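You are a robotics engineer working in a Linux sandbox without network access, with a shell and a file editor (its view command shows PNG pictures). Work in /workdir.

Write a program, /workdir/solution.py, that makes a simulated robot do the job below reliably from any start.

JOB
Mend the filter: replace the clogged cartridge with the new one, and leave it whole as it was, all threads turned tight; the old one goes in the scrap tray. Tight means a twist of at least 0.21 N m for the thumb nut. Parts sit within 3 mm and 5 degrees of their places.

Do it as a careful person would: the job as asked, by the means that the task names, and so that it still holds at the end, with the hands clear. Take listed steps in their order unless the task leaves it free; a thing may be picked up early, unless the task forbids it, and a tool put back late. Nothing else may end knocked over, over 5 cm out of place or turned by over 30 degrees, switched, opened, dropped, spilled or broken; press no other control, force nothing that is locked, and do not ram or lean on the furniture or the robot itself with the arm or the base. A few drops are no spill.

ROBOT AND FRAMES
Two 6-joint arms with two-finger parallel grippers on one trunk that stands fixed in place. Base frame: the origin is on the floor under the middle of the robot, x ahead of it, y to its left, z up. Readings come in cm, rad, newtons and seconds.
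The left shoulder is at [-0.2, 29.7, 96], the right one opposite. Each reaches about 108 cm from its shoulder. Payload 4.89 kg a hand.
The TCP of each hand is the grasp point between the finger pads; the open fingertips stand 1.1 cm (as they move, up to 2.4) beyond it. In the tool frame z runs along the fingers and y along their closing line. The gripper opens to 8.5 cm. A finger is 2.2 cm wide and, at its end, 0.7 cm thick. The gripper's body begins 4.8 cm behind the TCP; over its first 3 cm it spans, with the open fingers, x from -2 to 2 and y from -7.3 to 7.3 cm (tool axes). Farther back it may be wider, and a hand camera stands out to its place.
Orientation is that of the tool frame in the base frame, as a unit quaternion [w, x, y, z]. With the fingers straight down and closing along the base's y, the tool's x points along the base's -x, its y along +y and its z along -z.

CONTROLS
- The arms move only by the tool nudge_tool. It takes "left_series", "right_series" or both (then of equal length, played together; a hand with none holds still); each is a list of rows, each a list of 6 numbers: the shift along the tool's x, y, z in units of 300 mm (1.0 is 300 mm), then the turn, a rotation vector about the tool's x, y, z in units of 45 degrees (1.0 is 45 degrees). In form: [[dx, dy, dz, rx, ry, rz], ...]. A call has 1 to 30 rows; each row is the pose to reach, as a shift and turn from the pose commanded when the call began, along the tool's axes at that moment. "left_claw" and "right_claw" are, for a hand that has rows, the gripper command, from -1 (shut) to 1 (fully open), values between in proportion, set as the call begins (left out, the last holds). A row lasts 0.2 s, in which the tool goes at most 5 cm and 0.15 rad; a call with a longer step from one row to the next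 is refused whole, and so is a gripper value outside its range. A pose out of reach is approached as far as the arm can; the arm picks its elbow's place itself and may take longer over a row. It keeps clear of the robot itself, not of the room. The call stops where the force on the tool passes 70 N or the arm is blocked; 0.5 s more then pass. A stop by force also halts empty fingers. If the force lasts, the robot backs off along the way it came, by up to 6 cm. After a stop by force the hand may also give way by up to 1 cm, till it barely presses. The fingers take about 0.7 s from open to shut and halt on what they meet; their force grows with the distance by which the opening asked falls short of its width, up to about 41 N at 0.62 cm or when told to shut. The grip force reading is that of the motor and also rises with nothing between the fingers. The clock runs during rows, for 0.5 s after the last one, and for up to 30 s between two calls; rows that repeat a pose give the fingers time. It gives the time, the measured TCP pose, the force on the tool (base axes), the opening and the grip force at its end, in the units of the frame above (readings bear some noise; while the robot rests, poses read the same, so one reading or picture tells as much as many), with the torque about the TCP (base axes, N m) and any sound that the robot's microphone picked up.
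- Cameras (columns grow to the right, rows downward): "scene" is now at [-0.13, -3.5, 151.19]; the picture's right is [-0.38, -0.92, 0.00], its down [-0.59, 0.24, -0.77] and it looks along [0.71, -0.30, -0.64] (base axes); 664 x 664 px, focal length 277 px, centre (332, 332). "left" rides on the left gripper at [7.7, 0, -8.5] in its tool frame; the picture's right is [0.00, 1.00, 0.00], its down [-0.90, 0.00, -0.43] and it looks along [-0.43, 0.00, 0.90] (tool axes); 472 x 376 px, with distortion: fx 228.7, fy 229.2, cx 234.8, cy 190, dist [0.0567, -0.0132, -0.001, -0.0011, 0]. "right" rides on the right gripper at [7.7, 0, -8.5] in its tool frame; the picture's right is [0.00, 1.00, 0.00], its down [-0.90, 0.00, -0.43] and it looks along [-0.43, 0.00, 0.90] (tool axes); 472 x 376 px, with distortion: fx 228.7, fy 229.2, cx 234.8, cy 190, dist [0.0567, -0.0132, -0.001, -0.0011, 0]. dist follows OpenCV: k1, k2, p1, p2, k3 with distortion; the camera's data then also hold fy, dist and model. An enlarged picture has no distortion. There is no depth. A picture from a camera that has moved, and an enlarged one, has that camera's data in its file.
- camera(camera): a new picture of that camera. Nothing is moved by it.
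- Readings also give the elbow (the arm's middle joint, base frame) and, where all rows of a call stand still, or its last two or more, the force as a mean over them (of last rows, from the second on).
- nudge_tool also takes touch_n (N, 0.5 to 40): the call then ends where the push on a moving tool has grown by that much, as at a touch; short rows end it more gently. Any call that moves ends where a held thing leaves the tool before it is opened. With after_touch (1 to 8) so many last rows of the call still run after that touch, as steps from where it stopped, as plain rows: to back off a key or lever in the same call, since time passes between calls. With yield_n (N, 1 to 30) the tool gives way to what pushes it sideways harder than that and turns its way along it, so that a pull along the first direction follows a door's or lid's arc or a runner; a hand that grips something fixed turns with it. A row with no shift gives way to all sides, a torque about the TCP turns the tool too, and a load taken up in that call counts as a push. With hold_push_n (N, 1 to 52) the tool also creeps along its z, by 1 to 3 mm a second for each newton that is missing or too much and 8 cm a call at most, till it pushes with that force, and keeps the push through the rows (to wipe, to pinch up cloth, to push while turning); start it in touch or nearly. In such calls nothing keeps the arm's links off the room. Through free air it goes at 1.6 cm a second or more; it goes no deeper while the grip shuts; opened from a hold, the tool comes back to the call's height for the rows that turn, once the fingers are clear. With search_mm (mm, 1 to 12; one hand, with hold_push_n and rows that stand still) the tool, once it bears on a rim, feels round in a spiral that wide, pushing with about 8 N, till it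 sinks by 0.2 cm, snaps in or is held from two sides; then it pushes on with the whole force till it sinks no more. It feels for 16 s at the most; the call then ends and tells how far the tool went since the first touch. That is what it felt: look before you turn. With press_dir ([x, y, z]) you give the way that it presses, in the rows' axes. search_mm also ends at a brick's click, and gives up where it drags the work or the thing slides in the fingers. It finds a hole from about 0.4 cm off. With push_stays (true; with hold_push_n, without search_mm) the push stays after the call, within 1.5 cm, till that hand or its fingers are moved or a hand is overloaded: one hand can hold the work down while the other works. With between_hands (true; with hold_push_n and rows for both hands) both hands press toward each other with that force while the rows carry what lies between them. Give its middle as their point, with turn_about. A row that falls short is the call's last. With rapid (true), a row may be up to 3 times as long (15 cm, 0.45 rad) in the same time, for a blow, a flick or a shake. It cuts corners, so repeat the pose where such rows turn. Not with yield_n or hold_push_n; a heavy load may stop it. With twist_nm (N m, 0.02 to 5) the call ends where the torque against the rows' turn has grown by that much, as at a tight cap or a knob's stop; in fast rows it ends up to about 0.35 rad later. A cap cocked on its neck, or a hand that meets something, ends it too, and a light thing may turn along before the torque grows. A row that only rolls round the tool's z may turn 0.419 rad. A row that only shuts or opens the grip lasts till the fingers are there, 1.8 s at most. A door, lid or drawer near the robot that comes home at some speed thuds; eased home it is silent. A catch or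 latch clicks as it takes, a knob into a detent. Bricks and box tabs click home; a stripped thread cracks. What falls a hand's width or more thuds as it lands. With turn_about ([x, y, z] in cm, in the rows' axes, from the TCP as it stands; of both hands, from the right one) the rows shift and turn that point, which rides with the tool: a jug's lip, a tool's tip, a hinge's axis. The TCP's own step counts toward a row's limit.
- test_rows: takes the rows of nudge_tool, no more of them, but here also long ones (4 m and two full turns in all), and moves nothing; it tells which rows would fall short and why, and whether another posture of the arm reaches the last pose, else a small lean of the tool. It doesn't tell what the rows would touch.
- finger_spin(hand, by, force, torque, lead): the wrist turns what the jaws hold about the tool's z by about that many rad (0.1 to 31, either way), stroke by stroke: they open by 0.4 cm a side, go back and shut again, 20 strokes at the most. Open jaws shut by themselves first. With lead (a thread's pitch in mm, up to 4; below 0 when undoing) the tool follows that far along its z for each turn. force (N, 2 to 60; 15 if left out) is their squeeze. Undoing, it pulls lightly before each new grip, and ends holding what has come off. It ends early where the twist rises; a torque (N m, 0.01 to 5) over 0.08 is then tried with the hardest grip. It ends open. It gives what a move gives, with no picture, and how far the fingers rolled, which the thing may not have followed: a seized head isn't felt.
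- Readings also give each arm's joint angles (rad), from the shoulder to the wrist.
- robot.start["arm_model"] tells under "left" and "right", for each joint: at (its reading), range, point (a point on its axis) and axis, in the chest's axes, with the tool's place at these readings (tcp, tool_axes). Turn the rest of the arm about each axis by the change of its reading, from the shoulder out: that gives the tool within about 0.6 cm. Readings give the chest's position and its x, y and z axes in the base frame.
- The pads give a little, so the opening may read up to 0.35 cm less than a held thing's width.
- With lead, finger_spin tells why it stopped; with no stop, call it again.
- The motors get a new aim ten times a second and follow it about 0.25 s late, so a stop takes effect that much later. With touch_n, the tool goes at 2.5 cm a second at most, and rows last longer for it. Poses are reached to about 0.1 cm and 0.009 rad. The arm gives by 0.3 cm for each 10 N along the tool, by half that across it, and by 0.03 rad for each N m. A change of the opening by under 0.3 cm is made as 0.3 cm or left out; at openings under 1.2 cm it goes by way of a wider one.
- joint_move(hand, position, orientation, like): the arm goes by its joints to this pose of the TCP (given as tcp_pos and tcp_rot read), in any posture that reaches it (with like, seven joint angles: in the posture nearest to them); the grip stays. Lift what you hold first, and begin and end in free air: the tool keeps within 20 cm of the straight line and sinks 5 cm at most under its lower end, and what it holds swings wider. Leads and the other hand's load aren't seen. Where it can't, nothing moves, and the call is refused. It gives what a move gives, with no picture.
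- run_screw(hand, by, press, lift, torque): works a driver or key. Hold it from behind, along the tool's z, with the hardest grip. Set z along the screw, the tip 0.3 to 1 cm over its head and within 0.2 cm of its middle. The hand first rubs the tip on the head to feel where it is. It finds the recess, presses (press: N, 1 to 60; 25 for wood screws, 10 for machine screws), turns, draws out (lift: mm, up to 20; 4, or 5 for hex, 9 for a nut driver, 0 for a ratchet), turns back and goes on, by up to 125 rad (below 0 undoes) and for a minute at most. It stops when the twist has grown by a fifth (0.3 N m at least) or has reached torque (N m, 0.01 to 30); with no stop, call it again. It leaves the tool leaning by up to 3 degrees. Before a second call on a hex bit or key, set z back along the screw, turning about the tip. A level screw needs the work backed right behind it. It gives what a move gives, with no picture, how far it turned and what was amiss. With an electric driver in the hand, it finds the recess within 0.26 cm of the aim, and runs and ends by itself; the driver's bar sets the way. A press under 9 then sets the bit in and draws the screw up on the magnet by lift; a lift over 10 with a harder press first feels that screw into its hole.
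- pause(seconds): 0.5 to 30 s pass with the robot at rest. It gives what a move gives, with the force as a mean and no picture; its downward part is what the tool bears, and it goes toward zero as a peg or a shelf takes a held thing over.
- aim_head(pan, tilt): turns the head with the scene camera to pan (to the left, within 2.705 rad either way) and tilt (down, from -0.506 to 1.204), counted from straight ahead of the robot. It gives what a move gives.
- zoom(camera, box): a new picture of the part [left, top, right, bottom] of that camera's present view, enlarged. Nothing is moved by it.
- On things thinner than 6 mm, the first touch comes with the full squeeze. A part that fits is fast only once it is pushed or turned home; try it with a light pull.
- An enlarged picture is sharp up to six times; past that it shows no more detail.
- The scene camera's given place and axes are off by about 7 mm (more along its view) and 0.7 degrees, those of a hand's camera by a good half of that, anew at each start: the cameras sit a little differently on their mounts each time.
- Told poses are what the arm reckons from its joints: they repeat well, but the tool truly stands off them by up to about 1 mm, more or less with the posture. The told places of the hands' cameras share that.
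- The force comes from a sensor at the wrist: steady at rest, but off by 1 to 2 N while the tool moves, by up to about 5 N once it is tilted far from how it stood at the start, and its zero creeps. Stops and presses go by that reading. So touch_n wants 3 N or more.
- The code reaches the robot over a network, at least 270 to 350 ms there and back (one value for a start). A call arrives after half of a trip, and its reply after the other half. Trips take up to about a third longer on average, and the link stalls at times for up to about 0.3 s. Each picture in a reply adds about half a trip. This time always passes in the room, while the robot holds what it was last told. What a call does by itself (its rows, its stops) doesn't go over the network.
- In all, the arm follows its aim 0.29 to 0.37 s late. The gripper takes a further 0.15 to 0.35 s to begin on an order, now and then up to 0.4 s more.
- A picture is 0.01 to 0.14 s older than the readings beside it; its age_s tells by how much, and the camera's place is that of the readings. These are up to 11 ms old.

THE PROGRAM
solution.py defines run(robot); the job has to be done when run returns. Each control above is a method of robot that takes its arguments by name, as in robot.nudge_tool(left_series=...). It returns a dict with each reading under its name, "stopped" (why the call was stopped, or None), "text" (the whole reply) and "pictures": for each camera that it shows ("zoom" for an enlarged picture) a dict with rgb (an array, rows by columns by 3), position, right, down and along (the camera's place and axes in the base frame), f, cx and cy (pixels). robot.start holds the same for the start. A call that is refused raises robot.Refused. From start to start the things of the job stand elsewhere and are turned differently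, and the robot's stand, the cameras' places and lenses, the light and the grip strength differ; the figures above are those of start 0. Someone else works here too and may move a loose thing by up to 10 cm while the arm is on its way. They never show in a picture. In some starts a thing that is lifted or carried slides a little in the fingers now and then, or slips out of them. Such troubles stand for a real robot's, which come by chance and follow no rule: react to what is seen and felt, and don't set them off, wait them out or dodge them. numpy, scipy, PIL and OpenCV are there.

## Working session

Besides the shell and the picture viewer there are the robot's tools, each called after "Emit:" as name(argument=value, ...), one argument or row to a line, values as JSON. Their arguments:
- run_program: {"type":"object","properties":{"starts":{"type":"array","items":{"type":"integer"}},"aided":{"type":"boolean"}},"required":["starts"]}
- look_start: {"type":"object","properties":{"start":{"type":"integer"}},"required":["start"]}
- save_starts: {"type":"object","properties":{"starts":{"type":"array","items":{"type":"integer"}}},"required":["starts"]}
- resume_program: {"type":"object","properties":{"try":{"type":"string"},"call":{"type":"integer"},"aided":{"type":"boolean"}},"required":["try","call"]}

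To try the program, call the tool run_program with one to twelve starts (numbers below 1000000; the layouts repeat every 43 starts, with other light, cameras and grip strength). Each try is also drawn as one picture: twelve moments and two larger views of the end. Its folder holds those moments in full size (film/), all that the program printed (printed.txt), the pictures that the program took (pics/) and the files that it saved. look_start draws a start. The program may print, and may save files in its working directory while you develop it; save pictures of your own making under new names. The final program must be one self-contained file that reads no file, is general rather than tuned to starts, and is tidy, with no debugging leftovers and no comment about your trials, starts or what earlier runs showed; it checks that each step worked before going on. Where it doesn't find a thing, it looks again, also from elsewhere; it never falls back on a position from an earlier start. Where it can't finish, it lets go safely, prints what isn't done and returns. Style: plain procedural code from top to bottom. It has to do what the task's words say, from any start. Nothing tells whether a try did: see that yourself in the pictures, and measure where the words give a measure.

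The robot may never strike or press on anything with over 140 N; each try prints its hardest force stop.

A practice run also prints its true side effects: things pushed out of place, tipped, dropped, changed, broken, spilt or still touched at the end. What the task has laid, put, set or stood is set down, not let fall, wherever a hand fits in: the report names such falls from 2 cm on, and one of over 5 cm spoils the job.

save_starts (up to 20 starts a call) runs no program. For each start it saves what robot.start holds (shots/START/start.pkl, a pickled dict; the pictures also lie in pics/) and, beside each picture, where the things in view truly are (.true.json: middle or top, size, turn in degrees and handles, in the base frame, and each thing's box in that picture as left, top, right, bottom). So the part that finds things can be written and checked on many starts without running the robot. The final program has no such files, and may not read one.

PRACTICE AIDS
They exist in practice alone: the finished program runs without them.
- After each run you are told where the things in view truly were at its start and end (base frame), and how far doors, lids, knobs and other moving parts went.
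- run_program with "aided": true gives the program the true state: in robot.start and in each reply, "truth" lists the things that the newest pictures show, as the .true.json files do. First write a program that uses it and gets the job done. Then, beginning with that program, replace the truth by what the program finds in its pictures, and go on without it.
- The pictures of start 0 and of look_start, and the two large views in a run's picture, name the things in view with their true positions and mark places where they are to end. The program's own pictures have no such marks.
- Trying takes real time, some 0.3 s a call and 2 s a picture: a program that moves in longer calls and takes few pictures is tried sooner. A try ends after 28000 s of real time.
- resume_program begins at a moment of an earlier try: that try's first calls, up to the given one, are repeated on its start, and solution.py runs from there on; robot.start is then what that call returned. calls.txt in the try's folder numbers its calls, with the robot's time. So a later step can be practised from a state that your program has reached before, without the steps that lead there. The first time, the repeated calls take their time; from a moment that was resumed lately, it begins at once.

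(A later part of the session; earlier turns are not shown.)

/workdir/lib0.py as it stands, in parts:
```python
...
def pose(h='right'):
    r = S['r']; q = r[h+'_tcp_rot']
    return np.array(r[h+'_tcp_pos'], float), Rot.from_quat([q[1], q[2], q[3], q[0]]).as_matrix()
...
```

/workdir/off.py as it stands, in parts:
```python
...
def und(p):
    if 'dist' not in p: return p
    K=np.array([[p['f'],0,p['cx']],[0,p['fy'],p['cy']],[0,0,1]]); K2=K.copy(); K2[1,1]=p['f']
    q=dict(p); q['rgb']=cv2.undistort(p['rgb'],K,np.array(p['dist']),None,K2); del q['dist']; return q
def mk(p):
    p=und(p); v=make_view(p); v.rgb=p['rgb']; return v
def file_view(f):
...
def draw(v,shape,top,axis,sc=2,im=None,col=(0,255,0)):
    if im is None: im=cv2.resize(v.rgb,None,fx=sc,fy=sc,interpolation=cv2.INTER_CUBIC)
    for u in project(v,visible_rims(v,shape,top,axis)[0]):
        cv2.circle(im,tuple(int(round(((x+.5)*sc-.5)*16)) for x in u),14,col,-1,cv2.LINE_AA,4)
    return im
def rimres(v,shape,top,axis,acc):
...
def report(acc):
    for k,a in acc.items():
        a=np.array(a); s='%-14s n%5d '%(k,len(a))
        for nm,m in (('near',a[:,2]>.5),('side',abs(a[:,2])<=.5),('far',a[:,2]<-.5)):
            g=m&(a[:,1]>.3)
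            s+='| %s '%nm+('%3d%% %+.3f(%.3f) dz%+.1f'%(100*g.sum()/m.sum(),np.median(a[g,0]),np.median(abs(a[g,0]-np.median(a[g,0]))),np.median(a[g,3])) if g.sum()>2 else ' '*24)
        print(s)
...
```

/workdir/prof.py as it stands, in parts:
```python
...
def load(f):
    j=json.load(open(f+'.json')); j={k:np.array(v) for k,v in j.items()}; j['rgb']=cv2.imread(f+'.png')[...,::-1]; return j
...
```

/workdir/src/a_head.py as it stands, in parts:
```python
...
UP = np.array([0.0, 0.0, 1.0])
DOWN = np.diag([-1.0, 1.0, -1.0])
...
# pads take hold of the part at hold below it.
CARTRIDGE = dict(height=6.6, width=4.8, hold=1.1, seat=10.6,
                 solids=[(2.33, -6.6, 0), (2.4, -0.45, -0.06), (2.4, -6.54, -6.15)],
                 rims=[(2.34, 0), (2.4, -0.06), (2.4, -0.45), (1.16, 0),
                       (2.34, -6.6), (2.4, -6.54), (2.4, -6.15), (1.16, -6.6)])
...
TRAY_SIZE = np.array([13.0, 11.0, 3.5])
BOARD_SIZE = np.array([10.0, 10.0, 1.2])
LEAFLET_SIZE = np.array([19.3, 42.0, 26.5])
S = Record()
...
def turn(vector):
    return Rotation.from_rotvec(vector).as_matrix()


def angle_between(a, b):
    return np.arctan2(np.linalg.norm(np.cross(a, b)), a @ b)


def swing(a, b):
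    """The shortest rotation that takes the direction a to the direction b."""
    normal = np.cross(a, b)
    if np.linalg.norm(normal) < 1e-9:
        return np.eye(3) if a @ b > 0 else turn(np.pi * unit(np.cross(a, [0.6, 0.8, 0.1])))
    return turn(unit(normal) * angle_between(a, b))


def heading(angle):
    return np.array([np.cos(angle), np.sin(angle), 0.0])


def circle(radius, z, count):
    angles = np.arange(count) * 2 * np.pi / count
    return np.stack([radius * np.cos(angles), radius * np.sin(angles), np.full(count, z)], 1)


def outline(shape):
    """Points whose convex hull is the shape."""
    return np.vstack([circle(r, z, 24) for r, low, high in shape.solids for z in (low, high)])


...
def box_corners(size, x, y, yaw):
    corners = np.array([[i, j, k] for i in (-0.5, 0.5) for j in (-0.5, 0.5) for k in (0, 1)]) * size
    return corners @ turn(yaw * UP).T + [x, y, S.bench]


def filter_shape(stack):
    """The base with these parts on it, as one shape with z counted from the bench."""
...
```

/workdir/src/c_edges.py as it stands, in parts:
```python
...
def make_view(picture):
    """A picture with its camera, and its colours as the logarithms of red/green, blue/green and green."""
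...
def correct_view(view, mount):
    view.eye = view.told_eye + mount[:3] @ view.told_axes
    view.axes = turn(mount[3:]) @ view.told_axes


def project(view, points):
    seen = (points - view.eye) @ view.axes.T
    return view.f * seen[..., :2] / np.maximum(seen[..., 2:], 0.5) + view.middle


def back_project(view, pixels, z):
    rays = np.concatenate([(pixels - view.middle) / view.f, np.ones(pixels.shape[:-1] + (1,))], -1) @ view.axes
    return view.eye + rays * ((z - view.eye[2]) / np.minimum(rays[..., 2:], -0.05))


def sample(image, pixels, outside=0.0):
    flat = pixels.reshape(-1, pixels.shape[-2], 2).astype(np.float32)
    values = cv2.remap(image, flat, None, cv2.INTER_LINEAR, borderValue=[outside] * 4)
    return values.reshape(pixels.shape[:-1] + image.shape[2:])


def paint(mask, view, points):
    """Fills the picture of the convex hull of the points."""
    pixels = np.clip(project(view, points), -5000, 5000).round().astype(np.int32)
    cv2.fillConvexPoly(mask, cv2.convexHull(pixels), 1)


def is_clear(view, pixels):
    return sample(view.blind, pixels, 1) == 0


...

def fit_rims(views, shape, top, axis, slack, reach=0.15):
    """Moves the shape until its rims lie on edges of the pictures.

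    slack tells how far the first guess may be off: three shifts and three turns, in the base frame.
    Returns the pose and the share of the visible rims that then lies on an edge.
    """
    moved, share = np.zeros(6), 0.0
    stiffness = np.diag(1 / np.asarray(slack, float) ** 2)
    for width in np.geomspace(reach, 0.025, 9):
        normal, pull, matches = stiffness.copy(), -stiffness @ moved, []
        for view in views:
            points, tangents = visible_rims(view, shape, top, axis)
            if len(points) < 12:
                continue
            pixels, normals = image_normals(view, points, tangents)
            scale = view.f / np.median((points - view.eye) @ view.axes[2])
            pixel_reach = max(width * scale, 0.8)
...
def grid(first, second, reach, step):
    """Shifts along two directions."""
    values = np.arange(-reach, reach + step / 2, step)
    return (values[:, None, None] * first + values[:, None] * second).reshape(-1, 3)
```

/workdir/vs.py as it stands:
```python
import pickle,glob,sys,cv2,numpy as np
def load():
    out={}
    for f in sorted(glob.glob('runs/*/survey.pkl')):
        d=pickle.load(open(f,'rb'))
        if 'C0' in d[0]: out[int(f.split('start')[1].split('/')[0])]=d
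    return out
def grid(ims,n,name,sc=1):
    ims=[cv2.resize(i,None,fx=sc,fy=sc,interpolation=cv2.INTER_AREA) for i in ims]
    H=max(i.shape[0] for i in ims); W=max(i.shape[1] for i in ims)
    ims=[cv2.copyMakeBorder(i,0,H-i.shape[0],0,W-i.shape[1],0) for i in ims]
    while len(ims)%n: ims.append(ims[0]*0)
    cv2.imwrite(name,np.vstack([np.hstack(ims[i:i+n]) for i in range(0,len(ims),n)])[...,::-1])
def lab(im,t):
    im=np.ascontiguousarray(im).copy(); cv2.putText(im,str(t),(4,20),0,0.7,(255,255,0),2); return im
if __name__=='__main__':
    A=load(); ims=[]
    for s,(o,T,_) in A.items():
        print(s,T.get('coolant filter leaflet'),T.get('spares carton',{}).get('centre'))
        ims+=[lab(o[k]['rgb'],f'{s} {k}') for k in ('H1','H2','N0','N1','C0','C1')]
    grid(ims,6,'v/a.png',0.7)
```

```bash
cd /workdir && python - <<'EOF'
import re
f='src/a_head.py'; s=open(f).read()
a=s.index('CARTRIDGE = dict'); b=s.index('ROD_TOP')
s=s[:a]+'''CARTRIDGE = dict(height=6.6, width=4.8, hold=1.1, seat=10.6, two_sided=True,
                 solids=[(2.25, -6.6, 0), (2.4, -0.4, -0.06), (2.4, -6.54, -6.2)],
                 rims=[(2.35, 0), (2.4, -0.06), (2.4, -0.4), (1.11, 0),
                       (2.35, -6.6), (2.4, -6.54), (2.4, -6.2), (1.11, -6.6)])
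PARTS = {
    'thumb nut': Record(colour='brass', height=1.8, width=3.2, hold=0.6, seat=15.9, two_sided=False,
                        solids=[(1.53, -1.2, 0), (1.6, -1.2, -0.07), (0.85, -1.8, -1.2)],
                        rims=[(1.54, 0), (1.6, -0.07), (0.52, 0), (1.6, -1.2), (0.85, -1.8)]),
    'bowl': Record(colour='blue', height=10.1, width=3.2, hold=0.4, seat=14.1, two_sided=False,
                   solids=[(1.53, -1.5, 0), (1.6, -1.5, -0.07), (3.13, -2.0, -1.45), (3.2, -10.1, -1.52)],
                   rims=[(1.53, 0), (1.6, -0.07), (0.53, 0), (3.14, -1.45), (3.2, -1.52), (3.2, -1.85), (3.2, -10.1)]),
    'seal ring': Record(colour='red', height=1.4, width=3.8, hold=0.4, seat=12.0, two_sided=True,
                        solids=[(1.83, -1.4, 0), (1.9, -1.33, -0.07)],
                        rims=[(1.83, 0), (1.9, -0.07), (0.53, 0), (1.9, -1.33), (1.83, -1.4), (0.53, -1.4)]),
    'old cartridge': Record(colour='dark', **CARTRIDGE),
    'new cartridge': Record(colour='white', **CARTRIDGE),
}
# The bare base, with z counted from the bench.
BASE = Record(solids=[(4.08, 0, 4.0), (0.4, 4.0, 15.15)], rims=[(4.08, 4.8), (3.39, 4.8), (0.27, 15.3)])
'''+s[b:]
open(f,'w').write(s)
f='src/c_edges.py'; s=open(f).read()
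s=s.replace("def fit_rims(views, shape, top, axis, slack, reach=0.15):","def fit_rims(views, shape, top, axis, slack, reach=0.15, frame=np.eye(3)):")
s=s.replace("three shifts and three turns, in the base frame.","three shifts and three turns, in the frame's axes.")
s=s.replace("    stiffness = np.diag(1 / np.asarray(slack, float) ** 2)\n","    both = np.kron(np.eye(2), frame)\n    stiffness = both @ np.diag(1 / np.asarray(slack, float) ** 2) @ both.T\n")
open(f,'w').write(s)
EOF
cat > src/e_colour.py <<'EOF'
# ---------------------------------------------------------------- finding things by their colour

def leaflet_corners():
    x, y, yaw = S.leaflet
    depth, width, height = LEAFLET_SIZE
    corners = np.array([[u, v, z] for u, z in ((0, 0), (depth / 2, height), (depth, 0)) for v in (-width / 2, width / 2)])
    return corners @ turn(yaw * UP).T + [x, y, S.bench]


def fixtures(*names):
    """Convex point sets that cover these things, as far as they have been found."""
    sets = []
    if 'leaflet' in names and S.leaflet is not None:
        corners = leaflet_corners()
        sets.append(np.vstack([corners + shift for shift in 0.3 * np.vstack([np.eye(3), -np.eye(3)])]))
    if 'tray' in names and S.tray is not None:
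        sets.append(box_corners(TRAY_SIZE + [1, 1, 0.3], *S.tray))
    if 'board' in names and S.board is not None:
        sets.append(box_corners(BOARD_SIZE + [0.5, 0.5, 0], *S.board))
    if 'base' in names and S.foot is not None:
        sets.append(np.vstack([circle(7.5, 0, 16), circle(7, 3.5, 16), circle(4.2, 5, 16)]) + S.foot)
    if 'stack' in names and S.foot is not None:
        sets.append(outline(Record(solids=filter_shape(S.stack).solids[1:])) * [1.1, 1.1, 1] + S.foot)
    return sets


def covered(view, sets):
    mask = view.blind.copy()
    for points in sets:
        paint(mask, view, points)
    return mask


def over_bench(view, z):
    """The pixels whose rays meet the height z above the bench."""
    rows, columns = np.indices(view.blind.shape)
    spots = back_project(view, np.dstack([columns, rows]), S.bench + z)
    return (spots[..., 0] > S.front - 3) & (spots[..., 0] < S.front + 38) & (np.abs(spots[..., 1] + 25) < 65), spots


def colour_mask(view, colour):
    """The pixels of a colour, judged against the bench in the same picture."""
    plain = view.blind == 0
    if S.front is not None:
        free = covered(view, fixtures('leaflet', 'tray', 'board', 'base', 'stack')) == 0
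        inside, spots = over_bench(view, 0)
        bare = free & inside & (spots[..., 0] > S.front + 1)
        plain = bare if bare.mean() > 0.03 else plain
    red, blue, light = np.moveaxis(view.tones - np.median(view.tones[plain][::7], 0), 2, 0)
    warmth = red - blue
    if colour == 'brass':
        mask = (warmth > 0.55) & (blue < -0.3) & (red < 0.6)
    elif colour == 'red':
        mask = red > 0.7
    elif colour == 'blue':
        mask = (warmth < -0.3) & (blue > 0.18)
    elif colour == 'green':
        mask = (blue < -0.1) & (red < 0.02) & (red + blue < -0.17)
    elif colour == 'white':
        mask = (warmth + 0.2 * np.maximum(light, 0) > 0.13) & (warmth < 0.5) & (red > 0.04) & (light > -0.8)
    else:
        mask = (light < -0.45) & (warmth > 0.05) & (warmth < 0.55) & (red > 0.02) | (light < -1.2) & (np.abs(warmth) < 0.3)
    return mask & (view.blind == 0)


def blobs(view, mask, z):
    """The patches of a mask, the largest first, each with its pixels, its place at height z and its area."""
    scale = view.f / (view.eye[2] - S.bench - z)
    kernel = cv2.getStructuringElement(cv2.MORPH_ELLIPSE, (int(0.12 * scale) * 2 + 3,) * 2)
    mask = cv2.morphologyEx(cv2.morphologyEx(mask.astype(np.uint8), cv2.MORPH_CLOSE, kernel), cv2.MORPH_OPEN, kernel)
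    found = []
    for contour in cv2.findContours(mask, cv2.RETR_EXTERNAL, cv2.CHAIN_APPROX_NONE)[0]:
        pixels = contour[:, 0].astype(float)
        spots = back_project(view, pixels, S.bench + z)
        found.append(Record(pixels=pixels, place=(spots.min(0) + spots.max(0)) / 2,
                            area=cv2.contourArea(spots[:, :2].astype(np.float32))))
    return sorted(found, key=lambda blob: -blob.area)


def silhouette(view, pixels, cover):
    """How far a patch reaches in each direction, and in which of them its border is its own."""
    reaches = pixels @ DIRECTIONS.T
    ends = pixels[reaches.argmax(0)]
    own = sample(cv2.dilate(cover, np.ones((5, 5), np.uint8)), ends + 3 * DIRECTIONS, 1) == 0
    return Record(view=view, reach=reaches.max(0) + 0.5, own=own)


def silhouette_misfit(silhouettes, points):
    errors = []
    for seen in silhouettes:
        scale = seen.view.f / ((points.mean(0) - seen.view.eye) @ seen.view.axes[2])
        gap = ((project(seen.view, points) @ DIRECTIONS.T).max(0) - seen.reach) / scale
        errors.append(np.where(seen.own, gap, np.minimum(gap, 0)))
    return np.concatenate(errors)


def fit_box(views, colour, size):
    """The x, y and yaw of the box of that colour and size on the bench, or None."""
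    silhouettes, places = [], []
    for view in views:
        cover = covered(view, fixtures('leaflet', 'base', 'stack'))
        found = blobs(view, colour_mask(view, colour) & (cover == 0) & over_bench(view, size[2] / 2)[0], size[2] / 2)
        if found and found[0].area > 0.35 * size[0] * size[1]:
            silhouettes.append(silhouette(view, found[0].pixels, cover))
            places.append(found[0].place[:2])
    if not places:
        return None
    fits = [least_squares(lambda x: silhouette_misfit(silhouettes, box_corners(size, *x)), [*np.mean(places, 0), yaw],
                          loss='cauchy', f_scale=0.4) for yaw in np.arange(0, np.pi, 0.5)]
    best = min(fits, key=lambda fit: fit.cost)
    return best.x if np.median(np.abs(best.fun)) < 0.6 else None


def part_patches(view, name):
    """Patches on the bench that may be this part, and the mask of what was left out."""
    part = PARTS[name]
    alike = {'brass': ['tray', 'base'], 'white': ['tray', 'stack'], 'dark': ['stack']}.get(part.colour, [])
    cover = covered(view, fixtures('leaflet', *alike))
    height = min(part.height, 5) / 2
    mask = colour_mask(view, part.colour) & (cover == 0) & over_bench(view, height)[0]
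    return blobs(view, mask, height), cover


def fit_part(views, name, place):
    """The pose of the part near that place, however it stands or lies, or None."""
    part, silhouettes, places = PARTS[name], [], []
    for view in views:
        found, cover = part_patches(view, name)
        found = [blob for blob in found if blob.area > 0.6 and np.linalg.norm(blob.place - place) < 12]
        if not found or found[0].area < 3:
            return None
        pieces = found if name == 'bowl' else found[:1]
        silhouettes.append(silhouette(view, np.vstack([blob.pixels for blob in pieces]), cover))
        places.append(found[0].place)
    points, fits = outline(part) + part.height / 2 * UP, []
    starts = [UP] + [heading(a) for a in np.arange(0, np.pi, np.pi / 4)]
    for start in starts if part.two_sided else starts + [-axis for axis in starts]:
        frame = swing(UP, start)

        def misfit(x):
            body = points @ (frame @ turn([x[3], x[4], 0])).T + x[:3]
            return np.append(silhouette_misfit(silhouettes, body), 0.1 * (body[:, 2].min() - S.bench))

        fit = least_squares(misfit, [*np.mean(places, 0), 0, 0], loss='soft_l1', f_scale=0.08, x_scale=[1, 1, 1, 0.3, 0.3],
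                            max_nfev=30)
        fits.append((fit.cost, fit.x[:3], frame @ turn([fit.x[3], fit.x[4], 0]) @ UP))
    fits.sort(key=lambda fit: fit[0])
    poses = []
    for cost, middle, axis in fits[:4]:
        if cost < 2 * fits[0][0] + 0.1:
            axis = -axis if part.two_sided and axis[2] < 0 else axis
            poses.append(fit_rims(views, part, middle + axis * part.height / 2, axis, [0.3] * 3 + [0.1] * 3))
    top, axis, share = max(poses, key=lambda pose: pose[2])
    S.dbg = (fits[0][0], share)
    return (top, axis) if share > 0.4 else None


def find_filter_foot(views):
    """Where a brass nut stands on a blue bowl in two views at once, or None."""
    feet = np.array([80, -25, S.bench]) + grid(*np.eye(3)[:2], 36, 0.45)
    scores = []
    for view in views:
        brass, blue = (sample(colour_mask(view, colour).astype(np.float32), project(view, feet[:, None] + ring)).mean(1)
                       for colour, ring in (('brass', circle(1.1, 15.9, 8)), ('blue', circle(2.7, 12.6, 12))))
        scores.append(brass * blue)
    second = np.sort(scores, 0)[-2]
    best = feet[np.argmax(second + np.sum(scores, 0))]
    return best if second.max() > 0.2 else None


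def bench_lines(views, xs, ys, yaw, gap):
    """The change of tones across lines on the bench, for each x and along each line."""
    steps = np.full((len(views), len(xs), len(ys), 3), np.nan)
    for k, view in enumerate(views):
        points = np.array([0, S.foot[1], S.bench]) + xs[:, None, None] * heading(0) + ys[:, None] * heading(yaw + np.pi / 2)
        near, far = project(view, points - gap * heading(yaw)), project(view, points + gap * heading(yaw))
        cover = covered(view, fixtures('base', 'stack'))
        seen = (sample(cover, near, 1) == 0) & (sample(cover, far, 1) == 0)
        steps[k][seen] = (sample(view.tones, far) - sample(view.tones, near))[seen]
    return np.nansum(steps, 0) / np.maximum(np.sum(~np.isnan(steps), 0), 1)


def find_front_edge(views):
    """The x of the bench's front edge: the last long line before the filter."""
    xs = S.foot[0] + np.arange(-30, -4, 0.1)
    size = np.max([np.median(np.linalg.norm(bench_lines(views, xs, np.arange(-40, 40.0), yaw, 0.35), axis=2), 1)
                   for yaw in np.arange(-0.06, 0.061, 0.01)], 0)
    return xs[size > max(0.5 * size.max(), 0.06)].max() - 0.3 if size.max() > 0.06 else None


def find_leaflet(views):
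    """The middle of the leaflet's foot line and its yaw: the first long step from bench to paper."""
    xs, ys, yaws = S.foot[0] + np.arange(4, 26, 0.1), np.arange(-45, 45, 0.25), np.arange(-0.12, 0.121, 0.01)
    window, scores = int(LEAFLET_SIZE[1] / 0.25), []
    for yaw in yaws:
        red, blue, light = np.moveaxis(bench_lines(views, xs, ys, yaw, 0.3), 2, 0)
        step = np.clip(light / 0.2, -1, 1) / 2 + np.clip((red - blue) / 0.1, -1, 1) / 2
        scores.append(cv2.blur(step, (window, 1), borderType=cv2.BORDER_CONSTANT))
    scores = np.array(scores)
    if scores.max() < 0.4:
        return None
    first = np.argmax(scores.max((0, 2)) > 0.75 * scores.max())
    scores[:, first + 7:] = 0
    i, j, k = np.unravel_index(np.argmax(scores), scores.shape)
    middle = np.array([xs[j], S.foot[1], 0]) + ys[k] * heading(yaws[i] + np.pi / 2)
    return np.array([middle[0], middle[1], yaws[i]])


EOF
cat >> src/a_head.py <<'EOF'
DIRECTIONS = circle(1, 0, 24)[:, :2]


EOF
cat >> off.py <<'EOF'
def reset():
    S.mount=np.zeros(6); S.bench=74.0; S.foot=S.front=S.leaflet=S.tray=S.board=None; S.stack=['old cartridge','seal ring','bowl','thumb nut']
reset()
def fingers(v,P,R=DOWN,w=8.5):
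    for sg in (1,-1):
        pts=np.array([[x,sg*y,z] for x in (-1.3,1.3) for y,z in ((w/2-.1,1.2),(w/2+.9,1.2),(w/2-.1,-3),(w/2+1.8,-1.5))]+[[x,sg*y,z] for x in (-2,2) for y,z in ((w/2+3,-3),(7.3,-6),(1,-6))])
        paint(v.blind,v,pts@R.T+P)
    return v
EOF
cat > t3.py <<'EOF'
from off import *
import time
A=load(); CAL=pickle.load(open('cal.pkl','rb'))
for s in A:
    o,T,TCP=A[s]; F=np.array(T['thumb nut']['centre']);F[2]=74
    reset(); t=time.time()
    vs=[fingers(mk(o[k]),*TCP[k]) for k in ('H1','H2')]
    f=find_filter_foot(vs)
    S.foot=F
    for v in vs: correct_view(v,CAL[s])
    S.mount=CAL[s]
    S.front=find_front_edge(vs); S.leaflet=find_leaflet(vs)
    S.tray=fit_box(vs,'brass',TRAY_SIZE); S.board=fit_box(vs,'green',BOARD_SIZE)
    L=T['coolant filter leaflet']; ly=np.radians(L['yaw']+90); Lt=np.r_[(L['centre']-9.65*heading(ly))[:2],ly]
    def e(b,n,per):
        return None if b is None else np.r_[b[:2]-T[n]['centre'][:2],(np.degrees(b[2])-T[n]['yaw']+per/2)%per-per/2].round(1)
    C=np.array(T['new cartridge']['centre'])
    cand=[[('%.0f@%.1f'%(b.area,np.linalg.norm((b.place-C)[:2]))) for b in part_patches(v,'new cartridge')[0] if b.area>3] for v in vs]
    print(s,None if f is None else (f-F)[:2].round(1),'fr %.1f'%(S.front-T['spares carton']['centre'][0]) if 'spares carton' in T else S.front,'L',((S.leaflet-Lt)*[1,1,57]).round(1),'T',e(S.tray,'scrap tray',180),'B',e(S.board,'cartridge board',90),cand,'%.1fs'%(time.time()-t))
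EOF
python t3.py
```

```text
46 [-0.3  0.3] fr -36.7 L [ 0.3  0.3 -0.4] T [ 0.6  0.3 -0.9] B [ 0.1  0.2 -1.3] [['404@4.8', '36@1.1'], ['186@42.3', '48@1.0']] 1.5s
67 [ 0.  -0.3] fr -37.0 L [0.1 0.4 0.6] T [-0.   0.4  1.6] B [ 0.4  0.1 -1. ] [['187@25.9', '39@0.4'], ['482@46.1', '46@0.8']] 1.6s
82 [-0.9 -0.4] fr -36.9 L [0.1 0.2 0.1] T [ 0.2  0.5 -0.2] B [ 0.1  0.4 -1.7] [['96@23.2', '65@17.2', '35@0.2', '10@50.7'], ['125@96.0', '61@39.3', '41@0.5', '38@80.0', '20@6.4']] 1.5s
85 [-1.   0.4] fr -55.1 L [0.2 0.4 0.4] T None B [0.2 0.3 5.4] [['72@50.9'], ['67@34.4']] 1.4s
43 [0.1 0. ] fr -50.1 L [ 0.1  0.3 -0.4] T [ 0.7  0.5 -0.3] B None [['67@32.2', '51@33.7', '30@23.2', '25@1.1'], ['28@23.1', '14@48.4']] 1.5s
44 [-0.1  0.3] fr -55.3 L [-0.   0.7  0.1] T None B [ 0.2 -0.5 -2.1] [['84@34.1'], ['72@22.9']] 1.5s
45 [-0.4 -0.1] fr -36.8 L [0.1 0.2 0.6] T [0.3 0.5 0.9] B [ 0.3  0.1 -0.1] [['166@21.1', '36@0.2'], ['460@54.3', '29@1.3']] 1.5s
47 [-0.2  0.4] fr -37.0 L [-0.   0.4  0.3] T [ 0.3  0.4 -1.1] B [-0.2 -0.  -1.8] [['397@2.2', '33@1.2'], ['190@37.1', '42@1.7']] 1.5s
48 [-0.3  0.4] fr -54.7 L [0.1 0.1 0.6] T [ 0.5  0.2 -2.7] B None [['66@40.3'], ['62@25.7']] 1.4s
49 None fr -45.8 L [-0.1  0.4 -0.1] T [ 0.2 -0.5  1.6] B [ 0.3 -0.2  0.9] [['440@19.2', '60@24.4', '32@0.4', '16@30.7', '7@38.5', '6@42.4'], ['230@26.6', '58@46.8', '38@0.5', '5@79.6', '5@69.1', '5@75.8']] 1.1s
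50 [-0.2 -0.3] fr -36.9 L [-0.   0.2  0. ] T [ 0.7  0.6 -1. ] B [0.1 0.2 0.1] [['101@9.8', '99@29.2', '12@43.1'], ['118@89.6', '63@2.9', '56@33.1', '40@72.7']] 1.1sTraceback (most recent call last):
  File "/workdir/t3.py", line 19, in <module>
    print(s,None if f is None else (f-F)[:2].round(1),'fr %.1f'%(S.front-T['spares carton']['centre'][0]) if 'spares carton' in T else S.front,'L',((S.leaflet-Lt)*[1,1,57]).round(1),'T',e(S.tray,'scrap tray',180),'B',e(S.board,'cartridge board',90),cand,'%.1fs'%(time.time()-t))
                                                                                                                                                                                          ~^^^^^^^^^^^^^^^^^^^^^^^^^
  File "/workdir/t3.py", line 16, in e
    return None if b is None else np.r_[b[:2]-T[n]['centre'][:2],(np.degrees(b[2])-T[n]['yaw']+per/2)%per-per/2].round(1)
                                              ~^^^
KeyError: 'scrap tray'
```

```bash
cd /workdir && cat > t4.py <<'EOF'
from off import *
A=load(); CAL=pickle.load(open('cal.pkl','rb'))
ims=[]
for s in (46,85,43,49,50,82):
    o,T,TCP=A[s]; F=np.array(T['thumb nut']['centre']);F[2]=74
    reset(); S.mount=CAL[s]
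    vs=[fingers(mk(o[k]),*TCP[k]) for k in ('H1','H2')]
    S.foot=F; S.front=T['spares carton']['centre'][0]-37; S.leaflet=find_leaflet(vs)
    xs = S.foot[0] + np.arange(-30, -4, 0.1)
    size = np.max([np.median(np.linalg.norm(bench_lines(vs, xs, np.arange(-40, 40.0), yaw, 0.35), axis=2), 1) for yaw in np.arange(-0.06, 0.061, 0.01)], 0)
    print(s,[(round(xs[i]-S.front,1),round(size[i],2)) for i in range(1,len(xs)-1) if size[i]>size[i-1] and size[i]>=size[i+1] and size[i]>.03])
    for v in vs:
        m=colour_mask(v,'white')&(covered(v,fixtures('leaflet'))==0)&over_bench(v,2.5)[0]
        im=v.rgb.copy(); im[m]=im[m]*.5+[120,0,0]; im[v.blind>0]=im[v.blind>0]*.7+[0,0,60]
        ims.append(lab(im,s))
mont(ims,4,'v/a.png')
EOF
python t4.py
```

```text
46 [(np.float64(0.2), np.float64(0.24))]
85 [(np.float64(-18.2), np.float64(2.34)), (np.float64(0.0), np.float64(0.26))]
43 [(np.float64(-13.2), np.float64(2.52)), (np.float64(0.2), np.float64(0.22)), (np.float64(0.9), np.float64(0.07)), (np.float64(1.1), np.float64(0.04)), (np.float64(1.4), np.float64(0.03))]
49 [(np.float64(-8.9), np.float64(2.28)), (np.float64(-1.3), np.float64(0.04)), (np.float64(-1.0), np.float64(0.04)), (np.float64(-0.8), np.float64(0.04)), (np.float64(0.2), np.float64(0.24)), (np.float64(1.1), np.float64(0.05))]
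50 [(np.float64(-1.3), np.float64(0.19)), (np.float64(-0.9), np.float64(0.19)), (np.float64(-0.1), np.float64(0.15)), (np.float64(0.3), np.float64(0.11))]
82 [(np.float64(-1.4), np.float64(0.15)), (np.float64(-0.8), np.float64(0.11)), (np.float64(-0.2), np.float64(0.11)), (np.float64(0.1), np.float64(0.1))]
```

View /workdir/v/a.png

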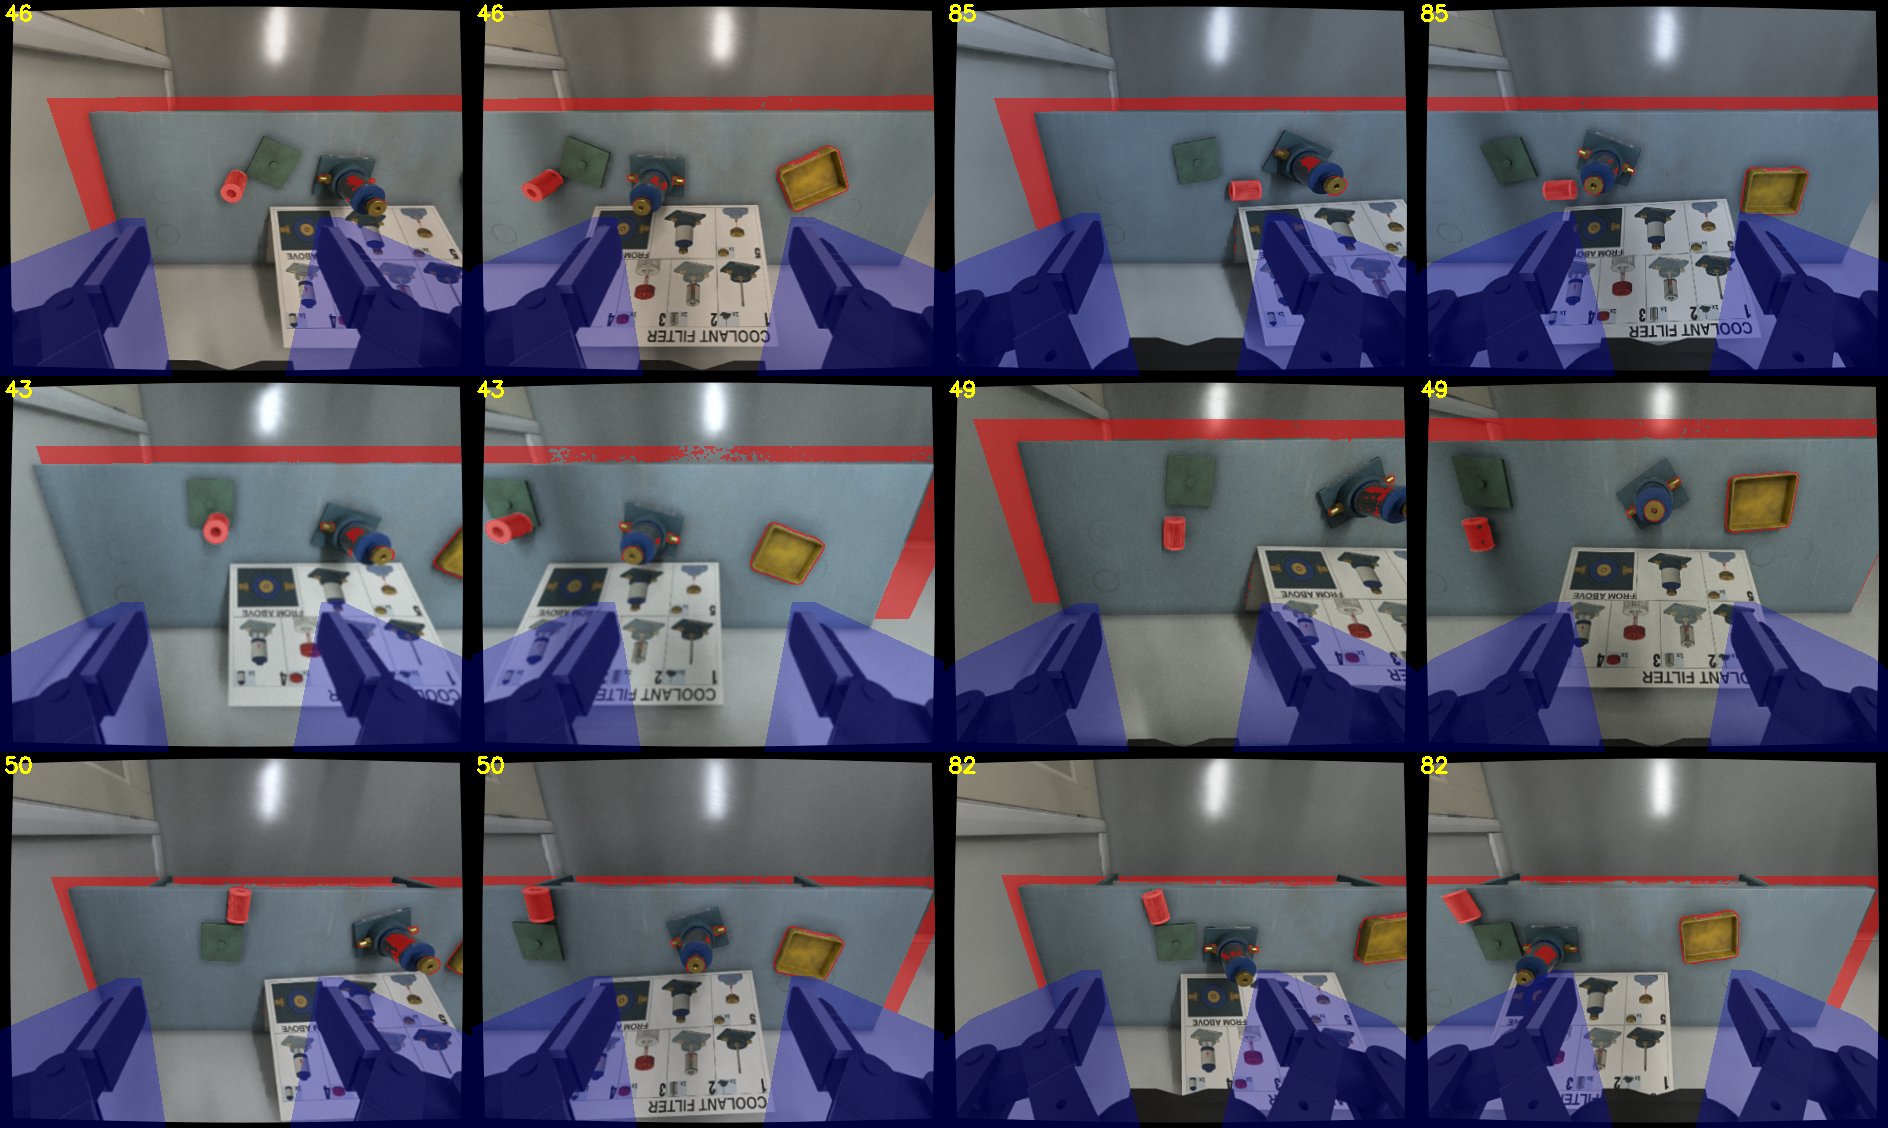

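```bash
cd /workdir && python - <<'EOF'
f='off.py'; s=open(f).read()
s=s.replace("""    p=und(p); v=make_view(p); v.rgb=p['rgb']; return v""","""    d='dist' in p
    p=und(p); v=make_view(p); v.rgb=p['rgb']
    if d: v.blind[cv2.dilate((p['rgb'].max(2)==0).astype(np.uint8),np.ones((9,9)))>0]=1
    return v""")
open(f,'w').write(s)
EOF
cat > t4.py <<'EOF'
from off import *
A=load(); CAL=pickle.load(open('cal.pkl','rb'))
for s in A:
    o,T,TCP=A[s]; F=np.array(T['thumb nut']['centre']);F[2]=74
    reset(); S.mount=CAL[s]
    vs=[fingers(mk(o[k]),*TCP[k]) for k in ('H1','H2')]
    S.foot=F; S.front=find_front_edge(vs); S.leaflet=find_leaflet(vs)
    ends=[]
    for v,ys in ((vs[0],np.arange(-110,-65,.1)),(vs[1],np.arange(20,60,.1))):
        P=np.stack(np.broadcast_arrays(S.front+np.arange(12,38.)[None],ys[:,None],74.),2)
        a,b=project(v,P-[0,.4,0]),project(v,P+[0,.4,0])
        d=np.median(np.linalg.norm(sample(v.tones,a)-sample(v.tones,b),axis=2)*is_clear(v,a)*is_clear(v,b),1)
        ends.append((round(ys[d.argmax()],1),round(float(d.max()),2)))
    L=S.leaflet
    print(s,'front %.1f'%S.front,'L-front %.1f'%(L[0]-S.front),'L-F',(L[:2]-F[:2]).round(1),'ends-L %.1f %.1f'%(ends[0][0]-L[1],ends[1][0]-L[1]),ends[0][1],ends[1][1], 'carton',(np.array(T['spares carton']['centre'][:2])-[S.front,L[1]]).round(1) if 'spares carton' in T else '')
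EOF
python t4.py
```

```text
46 front 71.1 L-front 23.1 L-F [8.5 4.2] ends-L -62.3 65.0 0.19 0.12 carton [36.7  4.2]
67 front 70.8 L-front 23.3 L-F [11.4 -2.2] ends-L -65.2 61.8 0.21 0.19 carton [37.   1.3]
82 front 75.7 L-front 23.4 L-F [8.7 8.7] ends-L -58.8 68.0 0.24 0.14 carton [37.1  7.5]
85 front 70.9 L-front 22.6 L-F [12.  9.] ends-L -69.0 58.2 0.22 0.15 carton [36.9 -2.3]
43 front 66.0 L-front 22.4 L-F [ 8.5 -5.2] ends-L -62.2 64.8 0.18 0.17 carton [36.8  4.2]
44 front 70.8 L-front 21.7 L-F [10.6  1.2] ends-L -67.1 60.2 0.22 0.18 carton [37.  -0.5]
45 front 71.0 L-front 21.8 L-F [8.8 0.2] ends-L -64.3 62.7 0.18 0.12 carton [36.8  2.3]
47 front 70.8 L-front 22.4 L-F [9.8 3.7] ends-L -69.8 57.3 0.2 0.11 carton [37.  -3.3]
48 front 70.8 L-front 22.3 L-F [10.5  5.2] ends-L -73.2 53.7 0.22 0.14 carton [37.  -6.6]
49 front 61.0 L-front 23.1 L-F [12.3  1.7] ends-L -73.0 39.8 0.21 0.02 carton [36.8 -6.2]
50 front 75.9 L-front 22.8 L-F [12.2 -6.7] ends-L -66.9 60.2 0.19 0.18 carton [36.9 -0.4]
51 front 66.0 L-front 22.5 L-F [10.6  1.7] ends-L -58.7 68.6 0.2 0.1 carton [36.8  7.8]
52 front 66.1 L-front 22.0 L-F [11.   1.7] ends-L -68.5 58.8 0.2 0.1 carton [36.7 -1.8]
53 front 70.9 L-front 23.4 L-F [11.2 -3. ] ends-L -63.4 63.8 0.19 0.11 carton [36.9  3.4]
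54 front 66.0 L-front 22.9 L-F [11.3 -6. ] ends-L -62.0 65.0 0.21 0.22 carton [36.8  4.7]
55 front 70.9 L-front 22.9 L-F [11.2 -5.2] ends-L -66.9 60.5 0.19 0.13 carton [36.9 -0.2]
56 front 71.0 L-front 22.9 L-F [10.2 -2.8] ends-L -63.6 63.5 0.2 0.15 carton [36.8  3.1]
57 front 70.8 L-front 22.1 L-F [11.   7.7] ends-L -71.5 55.6 0.18 0.1 carton [37.  -4.6]
58 front 61.0 L-front 22.3 L-F [10.7 -4.2] ends-L -65.3 39.7 0.23 0.04 carton [36.8  1.2]
59 front 70.9 L-front 23.4 L-F [11.9 -5. ] ends-L -61.4 65.8 0.21 0.12 carton [36.9  5.3]
60 front 70.7 L-front 23.0 L-F [10.1 -3. ] ends-L -66.5 60.6 0.2 0.19 carton [37.1  0.1]
62 front 70.8 L-front 22.5 L-F [8.9 3.2] ends-L -69.1 57.9 0.21 0.17 carton [37.  -2.5]
65 front 65.9 L-front 22.0 L-F [10.3 -1. ] ends-L -60.6 66.2 0.22 0.08 carton [36.9  6. ]
66 front 70.7 L-front 21.7 L-F [ 10. -12.] ends-L -60.5 66.7 0.22 0.2 carton [37.1  6.1]
68 front 75.8 L-front 23.8 L-F [11.4 16. ] ends-L -71.2 55.8 0.2 0.12 carton [37.  -4.5]
69 front 70.8 L-front 23.7 L-F [11.8 12.2] ends-L -73.0 54.2 0.22 0.16 carton [37.  -6.3]
71 front 70.8 L-front 21.9 L-F [9.9 1.5] ends-L -66.9 38.2 0.21 0.13 carton [37.  -0.4]
72 front 66.0 L-front 23.7 L-F [11.6  4.5] ends-L -58.9 68.2 0.2 0.2 carton [36.8  7.5]
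73 front 75.7 L-front 22.2 L-F [11.6 -3.7] ends-L -60.2 66.9 0.19 0.15 carton [37.1  6.4]
74 front 80.7 L-front 20.6 L-F [11.1  5.8] ends-L -46.6 68.2 0.02 0.15 carton [37.1  7.8]
75 front 70.8 L-front 23.4 L-F [12. -3.] ends-L -63.8 63.3 0.19 0.16 carton [37.   2.8]
77 front 70.7 L-front 23.4 L-F [10.6  3.2] ends-L -69.4 57.5 0.2 0.13 carton [37.1 -2.7]
79 front 75.8 L-front 21.8 L-F [11.7 -0.2] ends-L -60.8 46.1 0.06 0.11 carton [37.   6.5]
83 front 76.0 L-front 23.5 L-F [12.   5.7] ends-L -74.3 52.9 0.18 0.12 carton [36.8 -7.5]
84 front 70.8 L-front 23.1 L-F [11.6 20.2] ends-L -73.3 53.8 0.21 0.15 carton [37.  -6.9]
```

```bash
cd /workdir && python - <<'EOF'
f='src/e_colour.py'; s=open(f).read()
a=s.index('def over_bench'); b=s.index('    red, blue, light = np.moveaxis(view.tones - np')
s=s[:a]+'''def off_bench(view):
    """The pixels that look past the part of the bench top that is worked on."""
    rows, columns = np.indices(view.blind.shape)
    x, y, _ = np.moveaxis(back_project(view, np.dstack([columns, rows]), S.bench), 2, 0)
    return ((x < S.front + 0.4) | (x > S.front + 39) | (np.abs(y - S.leaflet[1]) > 52)).astype(np.uint8)


def colour_mask(view, colour):
    """The pixels of a colour, judged against the bench in the same picture."""
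    plain = view.blind == 0
    if S.leaflet is not None:
        bare = (covered(view, fixtures('leaflet', 'tray', 'board', 'base', 'stack')) | off_bench(view)) == 0
        plain = bare if bare.mean() > 0.03 else plain
'''+s[b:]
s=s.replace("""        cover = covered(view, fixtures('leaflet', 'base', 'stack'))
        found = blobs(view, colour_mask(view, colour) & (cover == 0) & over_bench(view, size[2] / 2)[0], size[2] / 2)""","""        cover = covered(view, fixtures('leaflet', 'base', 'stack')) | off_bench(view)
        found = blobs(view, colour_mask(view, colour) & (cover == 0), size[2] / 2)""")
s=s.replace("""    cover = covered(view, fixtures('leaflet', *alike))
    height = min(part.height, 5) / 2
    mask = colour_mask(view, part.colour) & (cover == 0) & over_bench(view, height)[0]
    return blobs(view, mask, height), cover""","""    cover = covered(view, fixtures('leaflet', *alike)) | off_bench(view)
    return blobs(view, colour_mask(view, part.colour) & (cover == 0), min(part.height, 5) / 2), cover""")
open(f,'w').write(s)
EOF
cat > t3.py <<'EOF'
from off import *
import time
A=load(); CAL=pickle.load(open('cal.pkl','rb')); ims=[]; acc={}
for s in A:
    o,T,TCP=A[s]; F=np.array(T['thumb nut']['centre']);F[2]=74
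    reset(); S.mount=CAL[s]
    vs=[fingers(mk(o[k]),*TCP[k]) for k in ('H1','H2')]
    S.foot=F
    S.front=find_front_edge(vs); S.leaflet=find_leaflet(vs)
    S.tray=fit_box(vs,'brass',TRAY_SIZE); S.board=fit_box(vs,'green',BOARD_SIZE)
    def e(b,n,per):
        return None if b is None or n not in T else np.r_[b[:2]-T[n]['centre'][:2],(np.degrees(b[2])-T[n]['yaw']+per/2)%per-per/2].round(1)
    C=np.array(T['new cartridge']['centre'])
    cand=[[('%.0f@%.1f'%(b.area,np.linalg.norm((b.place-C)[:2]))) for b in part_patches(v,'new cartridge')[0] if b.area>3] for v in vs]
    cs=[fingers(mk(o[k]),*TCP[k]) for k in ('C0','C1')]
    t=time.time(); r=fit_part(cs,'new cartridge',C+[1,1,0]); t=time.time()-t
    print(s,'T',e(S.tray,'scrap tray',180),'B',e(S.board,'cartridge board',90),*cand,end=' ')
    if r is None: print('NONE',S.dbg); ims+=[v.rgb for v in cs]; continue
    top,ax=r
    print(top-3.3*ax-C,'tilt %.1f/%d'%(np.degrees(angle_between(ax,UP)),T['new cartridge']['tilt']),np.array(S.dbg),'%.1fs'%t)
    for v in cs: rimres(v,PARTS['new cartridge'],top,ax,acc)
    if s in (46,85,43,50,82,75): ims+=[lab(draw(v,PARTS['new cartridge'],top,ax,1,col=(255,0,0)),s) for v in cs]
report(acc)
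mont(ims,4,'v/a.png')
EOF
python t3.py
```

```text
46 T [ 0.6  0.3 -0.9] B [ 0.1  0.2 -1.4] ['36@1.1'] ['47@1.0'] [ 0.19  0.28 -0.21] tilt 14.8/15 [0.09 0.57] 0.2s
67 T [-0.   0.4  1.5] B [ 0.4 -0.2  1.9] ['38@0.4'] ['47@0.8'] [ 0.14  0.02 -0.1 ] tilt 89.4/90 [0.04 0.56] 0.2s
82 T [ 0.2  0.6 -0.4] B [ 0.1  0.4 -1.9] ['35@0.2'] ['41@0.4'] [ 0.07  0.15 -0.06] tilt 89.1/90 [0.04 0.53] 0.2s
85 T [ 0.7 -0.1  3.1] B [0.2 0.1 0.2] ['38@0.3'] ['39@0.2'] [-0.01  0.05 -0.05] tilt 90.1/90 [0.02 0.63] 0.2s
43 T [0.4 0.4 0. ] B [-0.  -0.2 -1. ] ['30@1.0'] ['47@2.1'] [ 0.12  0.07 -0.15] tilt 0.2/0 [0.04 0.63] 0.2s
44 T [0.3 0.1 1.6] B [ 0.1 -0.1 -1.9] ['30@1.1'] ['45@2.1'] [ 0.16  0.05 -0.14] tilt 0.7/0 [0.06 0.61] 0.2s
45 T [0.3 0.5 1.7] B [ 0.3  0.1 -0.1] ['35@0.2'] ['24@1.8'] [ 0.06  0.06 -0.02] tilt 89.8/90 [0.02 0.58] 0.2s
47 T [ 0.3  0.4 -1.1] B [-0.2 -0.  -1.5] ['33@1.2'] ['42@1.7'] [ 0.01  0.02 -0.11] tilt 0.5/0 [0.04 0.65] 0.2s
48 T [ 0.4  0.2 -0. ] B [ 0.4  0.1 -0.2] ['32@1.2'] ['43@1.9'] [ 0.02 -0.02 -0.12] tilt 0.1/0 [0.02 0.73] 0.2s
49 T [ 0.2 -0.4  0.6] B [ 0.3 -0.2  0.9] ['34@0.4'] ['40@0.7'] [ 0.05 -0.15 -0.14] tilt 89.2/90 [0.08 0.48] 0.2s
50 T [ 0.7  0.6 -1. ] B [0.1 0.2 0.2] ['33@0.5'] ['39@0.6'] [ 0.07  0.12 -0.08] tilt 91.0/90 [0.01 0.59] 0.2s
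51 T None B [ 0.1  0.2 -1. ] ['26@1.1'] ['26@1.0'] [ 0.02  0.11 -0.  ] tilt 90.0/90 [0.03 0.54] 0.3s
52 T [ 0.6  0.5 -1.6] B [ 0.   0.1 -1.2] ['37@0.4'] ['38@0.4'] [ 0.02  0.11 -0.01] tilt 89.9/90 [0.05 0.55] 0.2s
53 T [ 0.4 -0.2  0.3] B [ 0.2  0.1 -0.7] ['33@1.3'] ['45@2.0'] [ 0.04 -0.03 -0.13] tilt 0.2/0 [0.02 0.68] 0.2s
54 T [ 0.1  0.3 -2.3] B [ 0.3 -0.3 -0.4] ['33@0.1'] ['39@0.4'] [ 0.15 -0.11 -0.14] tilt 89.8/90 [0.06 0.52] 0.3s
55 T [0.8 0.1 1.8] B [ 0.5 -0.2 -1.4] ['34@1.4'] ['43@2.2'] [ 0.09 -0.08 -0.17] tilt 0.4/0 [0.04 0.63] 0.2s
56 T [0.3 0.6 0.8] B [-0.  -0.3 -0.5] ['36@1.1'] ['41@1.8'] [ 0.03 -0.06 -0.09] tilt 16.0/16 [0.02 0.66] 0.2s
57 T [ 0.4 -0.1  2.1] B [0.4 0.1 0.5] ['33@0.1'] ['43@0.3'] [-0.1  -0.06 -0.16] tilt 88.8/90 [0.05 0.48] 0.2s
58 T [0.3 0.  0.8] B [ 0.1  0.2 -1.4] ['32@0.1'] ['17@2.7'] [-0.02  0.11  0.04] tilt 89.8/90 [0.03 0.6 ] 0.2s
59 T [ 0.4 -0.1  0.4] B [0.4 0.1 0.4] ['36@0.2'] ['36@0.3'] [ 0.12  0.   -0.09] tilt 89.9/90 [0.03 0.63] 0.2s
60 T [ 0.3 -0.   1.8] B [0.2 0.1 0.4] ['34@1.0'] ['49@1.7'] [ 0.03 -0.02 -0.02] tilt 15.7/16 [0.02 0.7 ] 0.1s
62 T [0.1 0.4 1.1] B [ 0.2  0.1 -1.1] ['34@0.2'] ['44@0.1'] [-0.02  0.07 -0.05] tilt 89.5/90 [0.03 0.61] 0.2s
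65 T [0.2 0.  0.7] B [ 0.2  0.2 -1.8] ['28@0.7'] ['26@1.5'] [ 0.04 -0.05 -0.09] tilt 16.7/17 [0.01 0.73] 0.1s
66 T [ 0.2 -0.1  1.5] B [ 0.2  0.1 -0.1] ['36@0.2'] ['35@0.3'] [ 0.04 -0.03 -0.02] tilt 90.0/90 [0.05 0.63] 0.2s
68 T None B [0.2 0.1 0.1] ['31@0.9'] ['48@2.0'] [ 0.15 -0.04 -0.15] tilt 15.4/16 [0.02 0.7 ] 0.1s
69 T [ 0.5 -0.1 -0.4] B [ 0.1 -0.   0.1] ['32@0.2'] ['39@0.3'] [ 0.03  0.04 -0.04] tilt 90.1/90 [0.04 0.62] 0.2s
71 T [ 0.3  0.3 -1.3] B [0.  0.2 2.2] ['32@0.4'] ['38@0.1'] [ 0.    0.06 -0.03] tilt 90.0/90 [0.01 0.59] 0.2s
72 T [ 0.4  0.6 -1.1] B [-0.  -0.1 -0.5] ['30@1.0'] ['7@2.2'] [ 0.09  0.01 -0.1 ] tilt 0.1/0 [0.02 0.71] 0.2s
73 T [ 0.5  0.5 -1.1] B [0.3 0.1 0. ] ['37@1.6'] ['50@2.7'] [ 0.04  0.   -0.08] tilt 0.3/0 [0.03 0.71] 0.1s
74 T None B [ 0.6 -3.6 -0.4] ['36@1.3'] ['46@2.4'] [ 0.08 -0.1  -0.12] tilt 0.7/0 [0.04 0.65] 0.2s
75 T [ 0.   0.5 -1.9] B [ 0.  -0.2 -0.6] ['34@0.5'] ['44@0.1'] [-0.04 -0.05 -0.1 ] tilt 89.6/90 [1.5  0.63] 0.2s
77 T [ 0.1 -0.3  1.8] B [ 0.  -0.1 -0.6] ['35@0.1'] ['40@0.3'] [ 0.03 -0.05 -0.05] tilt 89.2/90 [0.02 0.58] 0.2s
79 T [ 0.5  0.4 -1. ] B [0.3 0.1 0.3] ['25@1.3'] ['29@1.4'] [ 0.04  0.01 -0.11] tilt 89.3/91 [0.05 0.54] 0.2s
83 T [0.7 0.  0.3] B [ 0.2 -0.1 -1.3] ['24@0.8'] ['44@1.6'] [ 0.09 -0.13 -0.16] tilt 15.6/15 [0.02 0.71] 0.1s
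84 T [ 0.4  0.2 -0.2] B [-0.   0.1  0.2] ['32@0.3'] ['38@1.0'] [0.03 0.16 0.02] tilt 89.8/90 [0.06 0.58] 0.2s
(2.35, 0)      n 3377 | near  91% +0.013(0.066) dz-0.2| side  98% +0.035(0.035) dz+0.1| far  99% +0.017(0.026) dz+0.5
(2.4, -0.06)   n 3115 | near  96% +0.021(0.055) dz-0.2| side  99% -0.000(0.027) dz+0.1| far 100% -0.002(0.015) dz+0.4
(2.4, -0.4)    n 2030 | near  95% +0.011(0.121) dz-0.2| side  99% +0.012(0.040) dz-0.1| far                         
(1.11, 0)      n 1887 | near  99% -0.016(0.028) dz-0.4| side  96% -0.022(0.040) dz+0.0| far  99% -0.044(0.072) dz+0.4
(2.4, -6.54)   n 2044 | near  98% -0.003(0.057) dz-0.2| side  98% +0.002(0.030) dz-0.1| far 100% +0.130(0.013) dz-3.1
(2.4, -6.2)    n 2170 | near  95% +0.021(0.136) dz-0.2| side  98% +0.014(0.037) dz+0.0| far                         
(2.35, -6.6)   n 1487 | near  98% -0.003(0.050) dz-1.8| side  97% -0.007(0.050) dz-0.8| far 100% -0.051(0.071) dz-7.1
(1.11, -6.6)   n  555 | near  95% +0.082(0.070) dz+6.3| side  87% +0.044(0.051) dz-0.5| far 100% +0.102(0.096) dz-6.8
```

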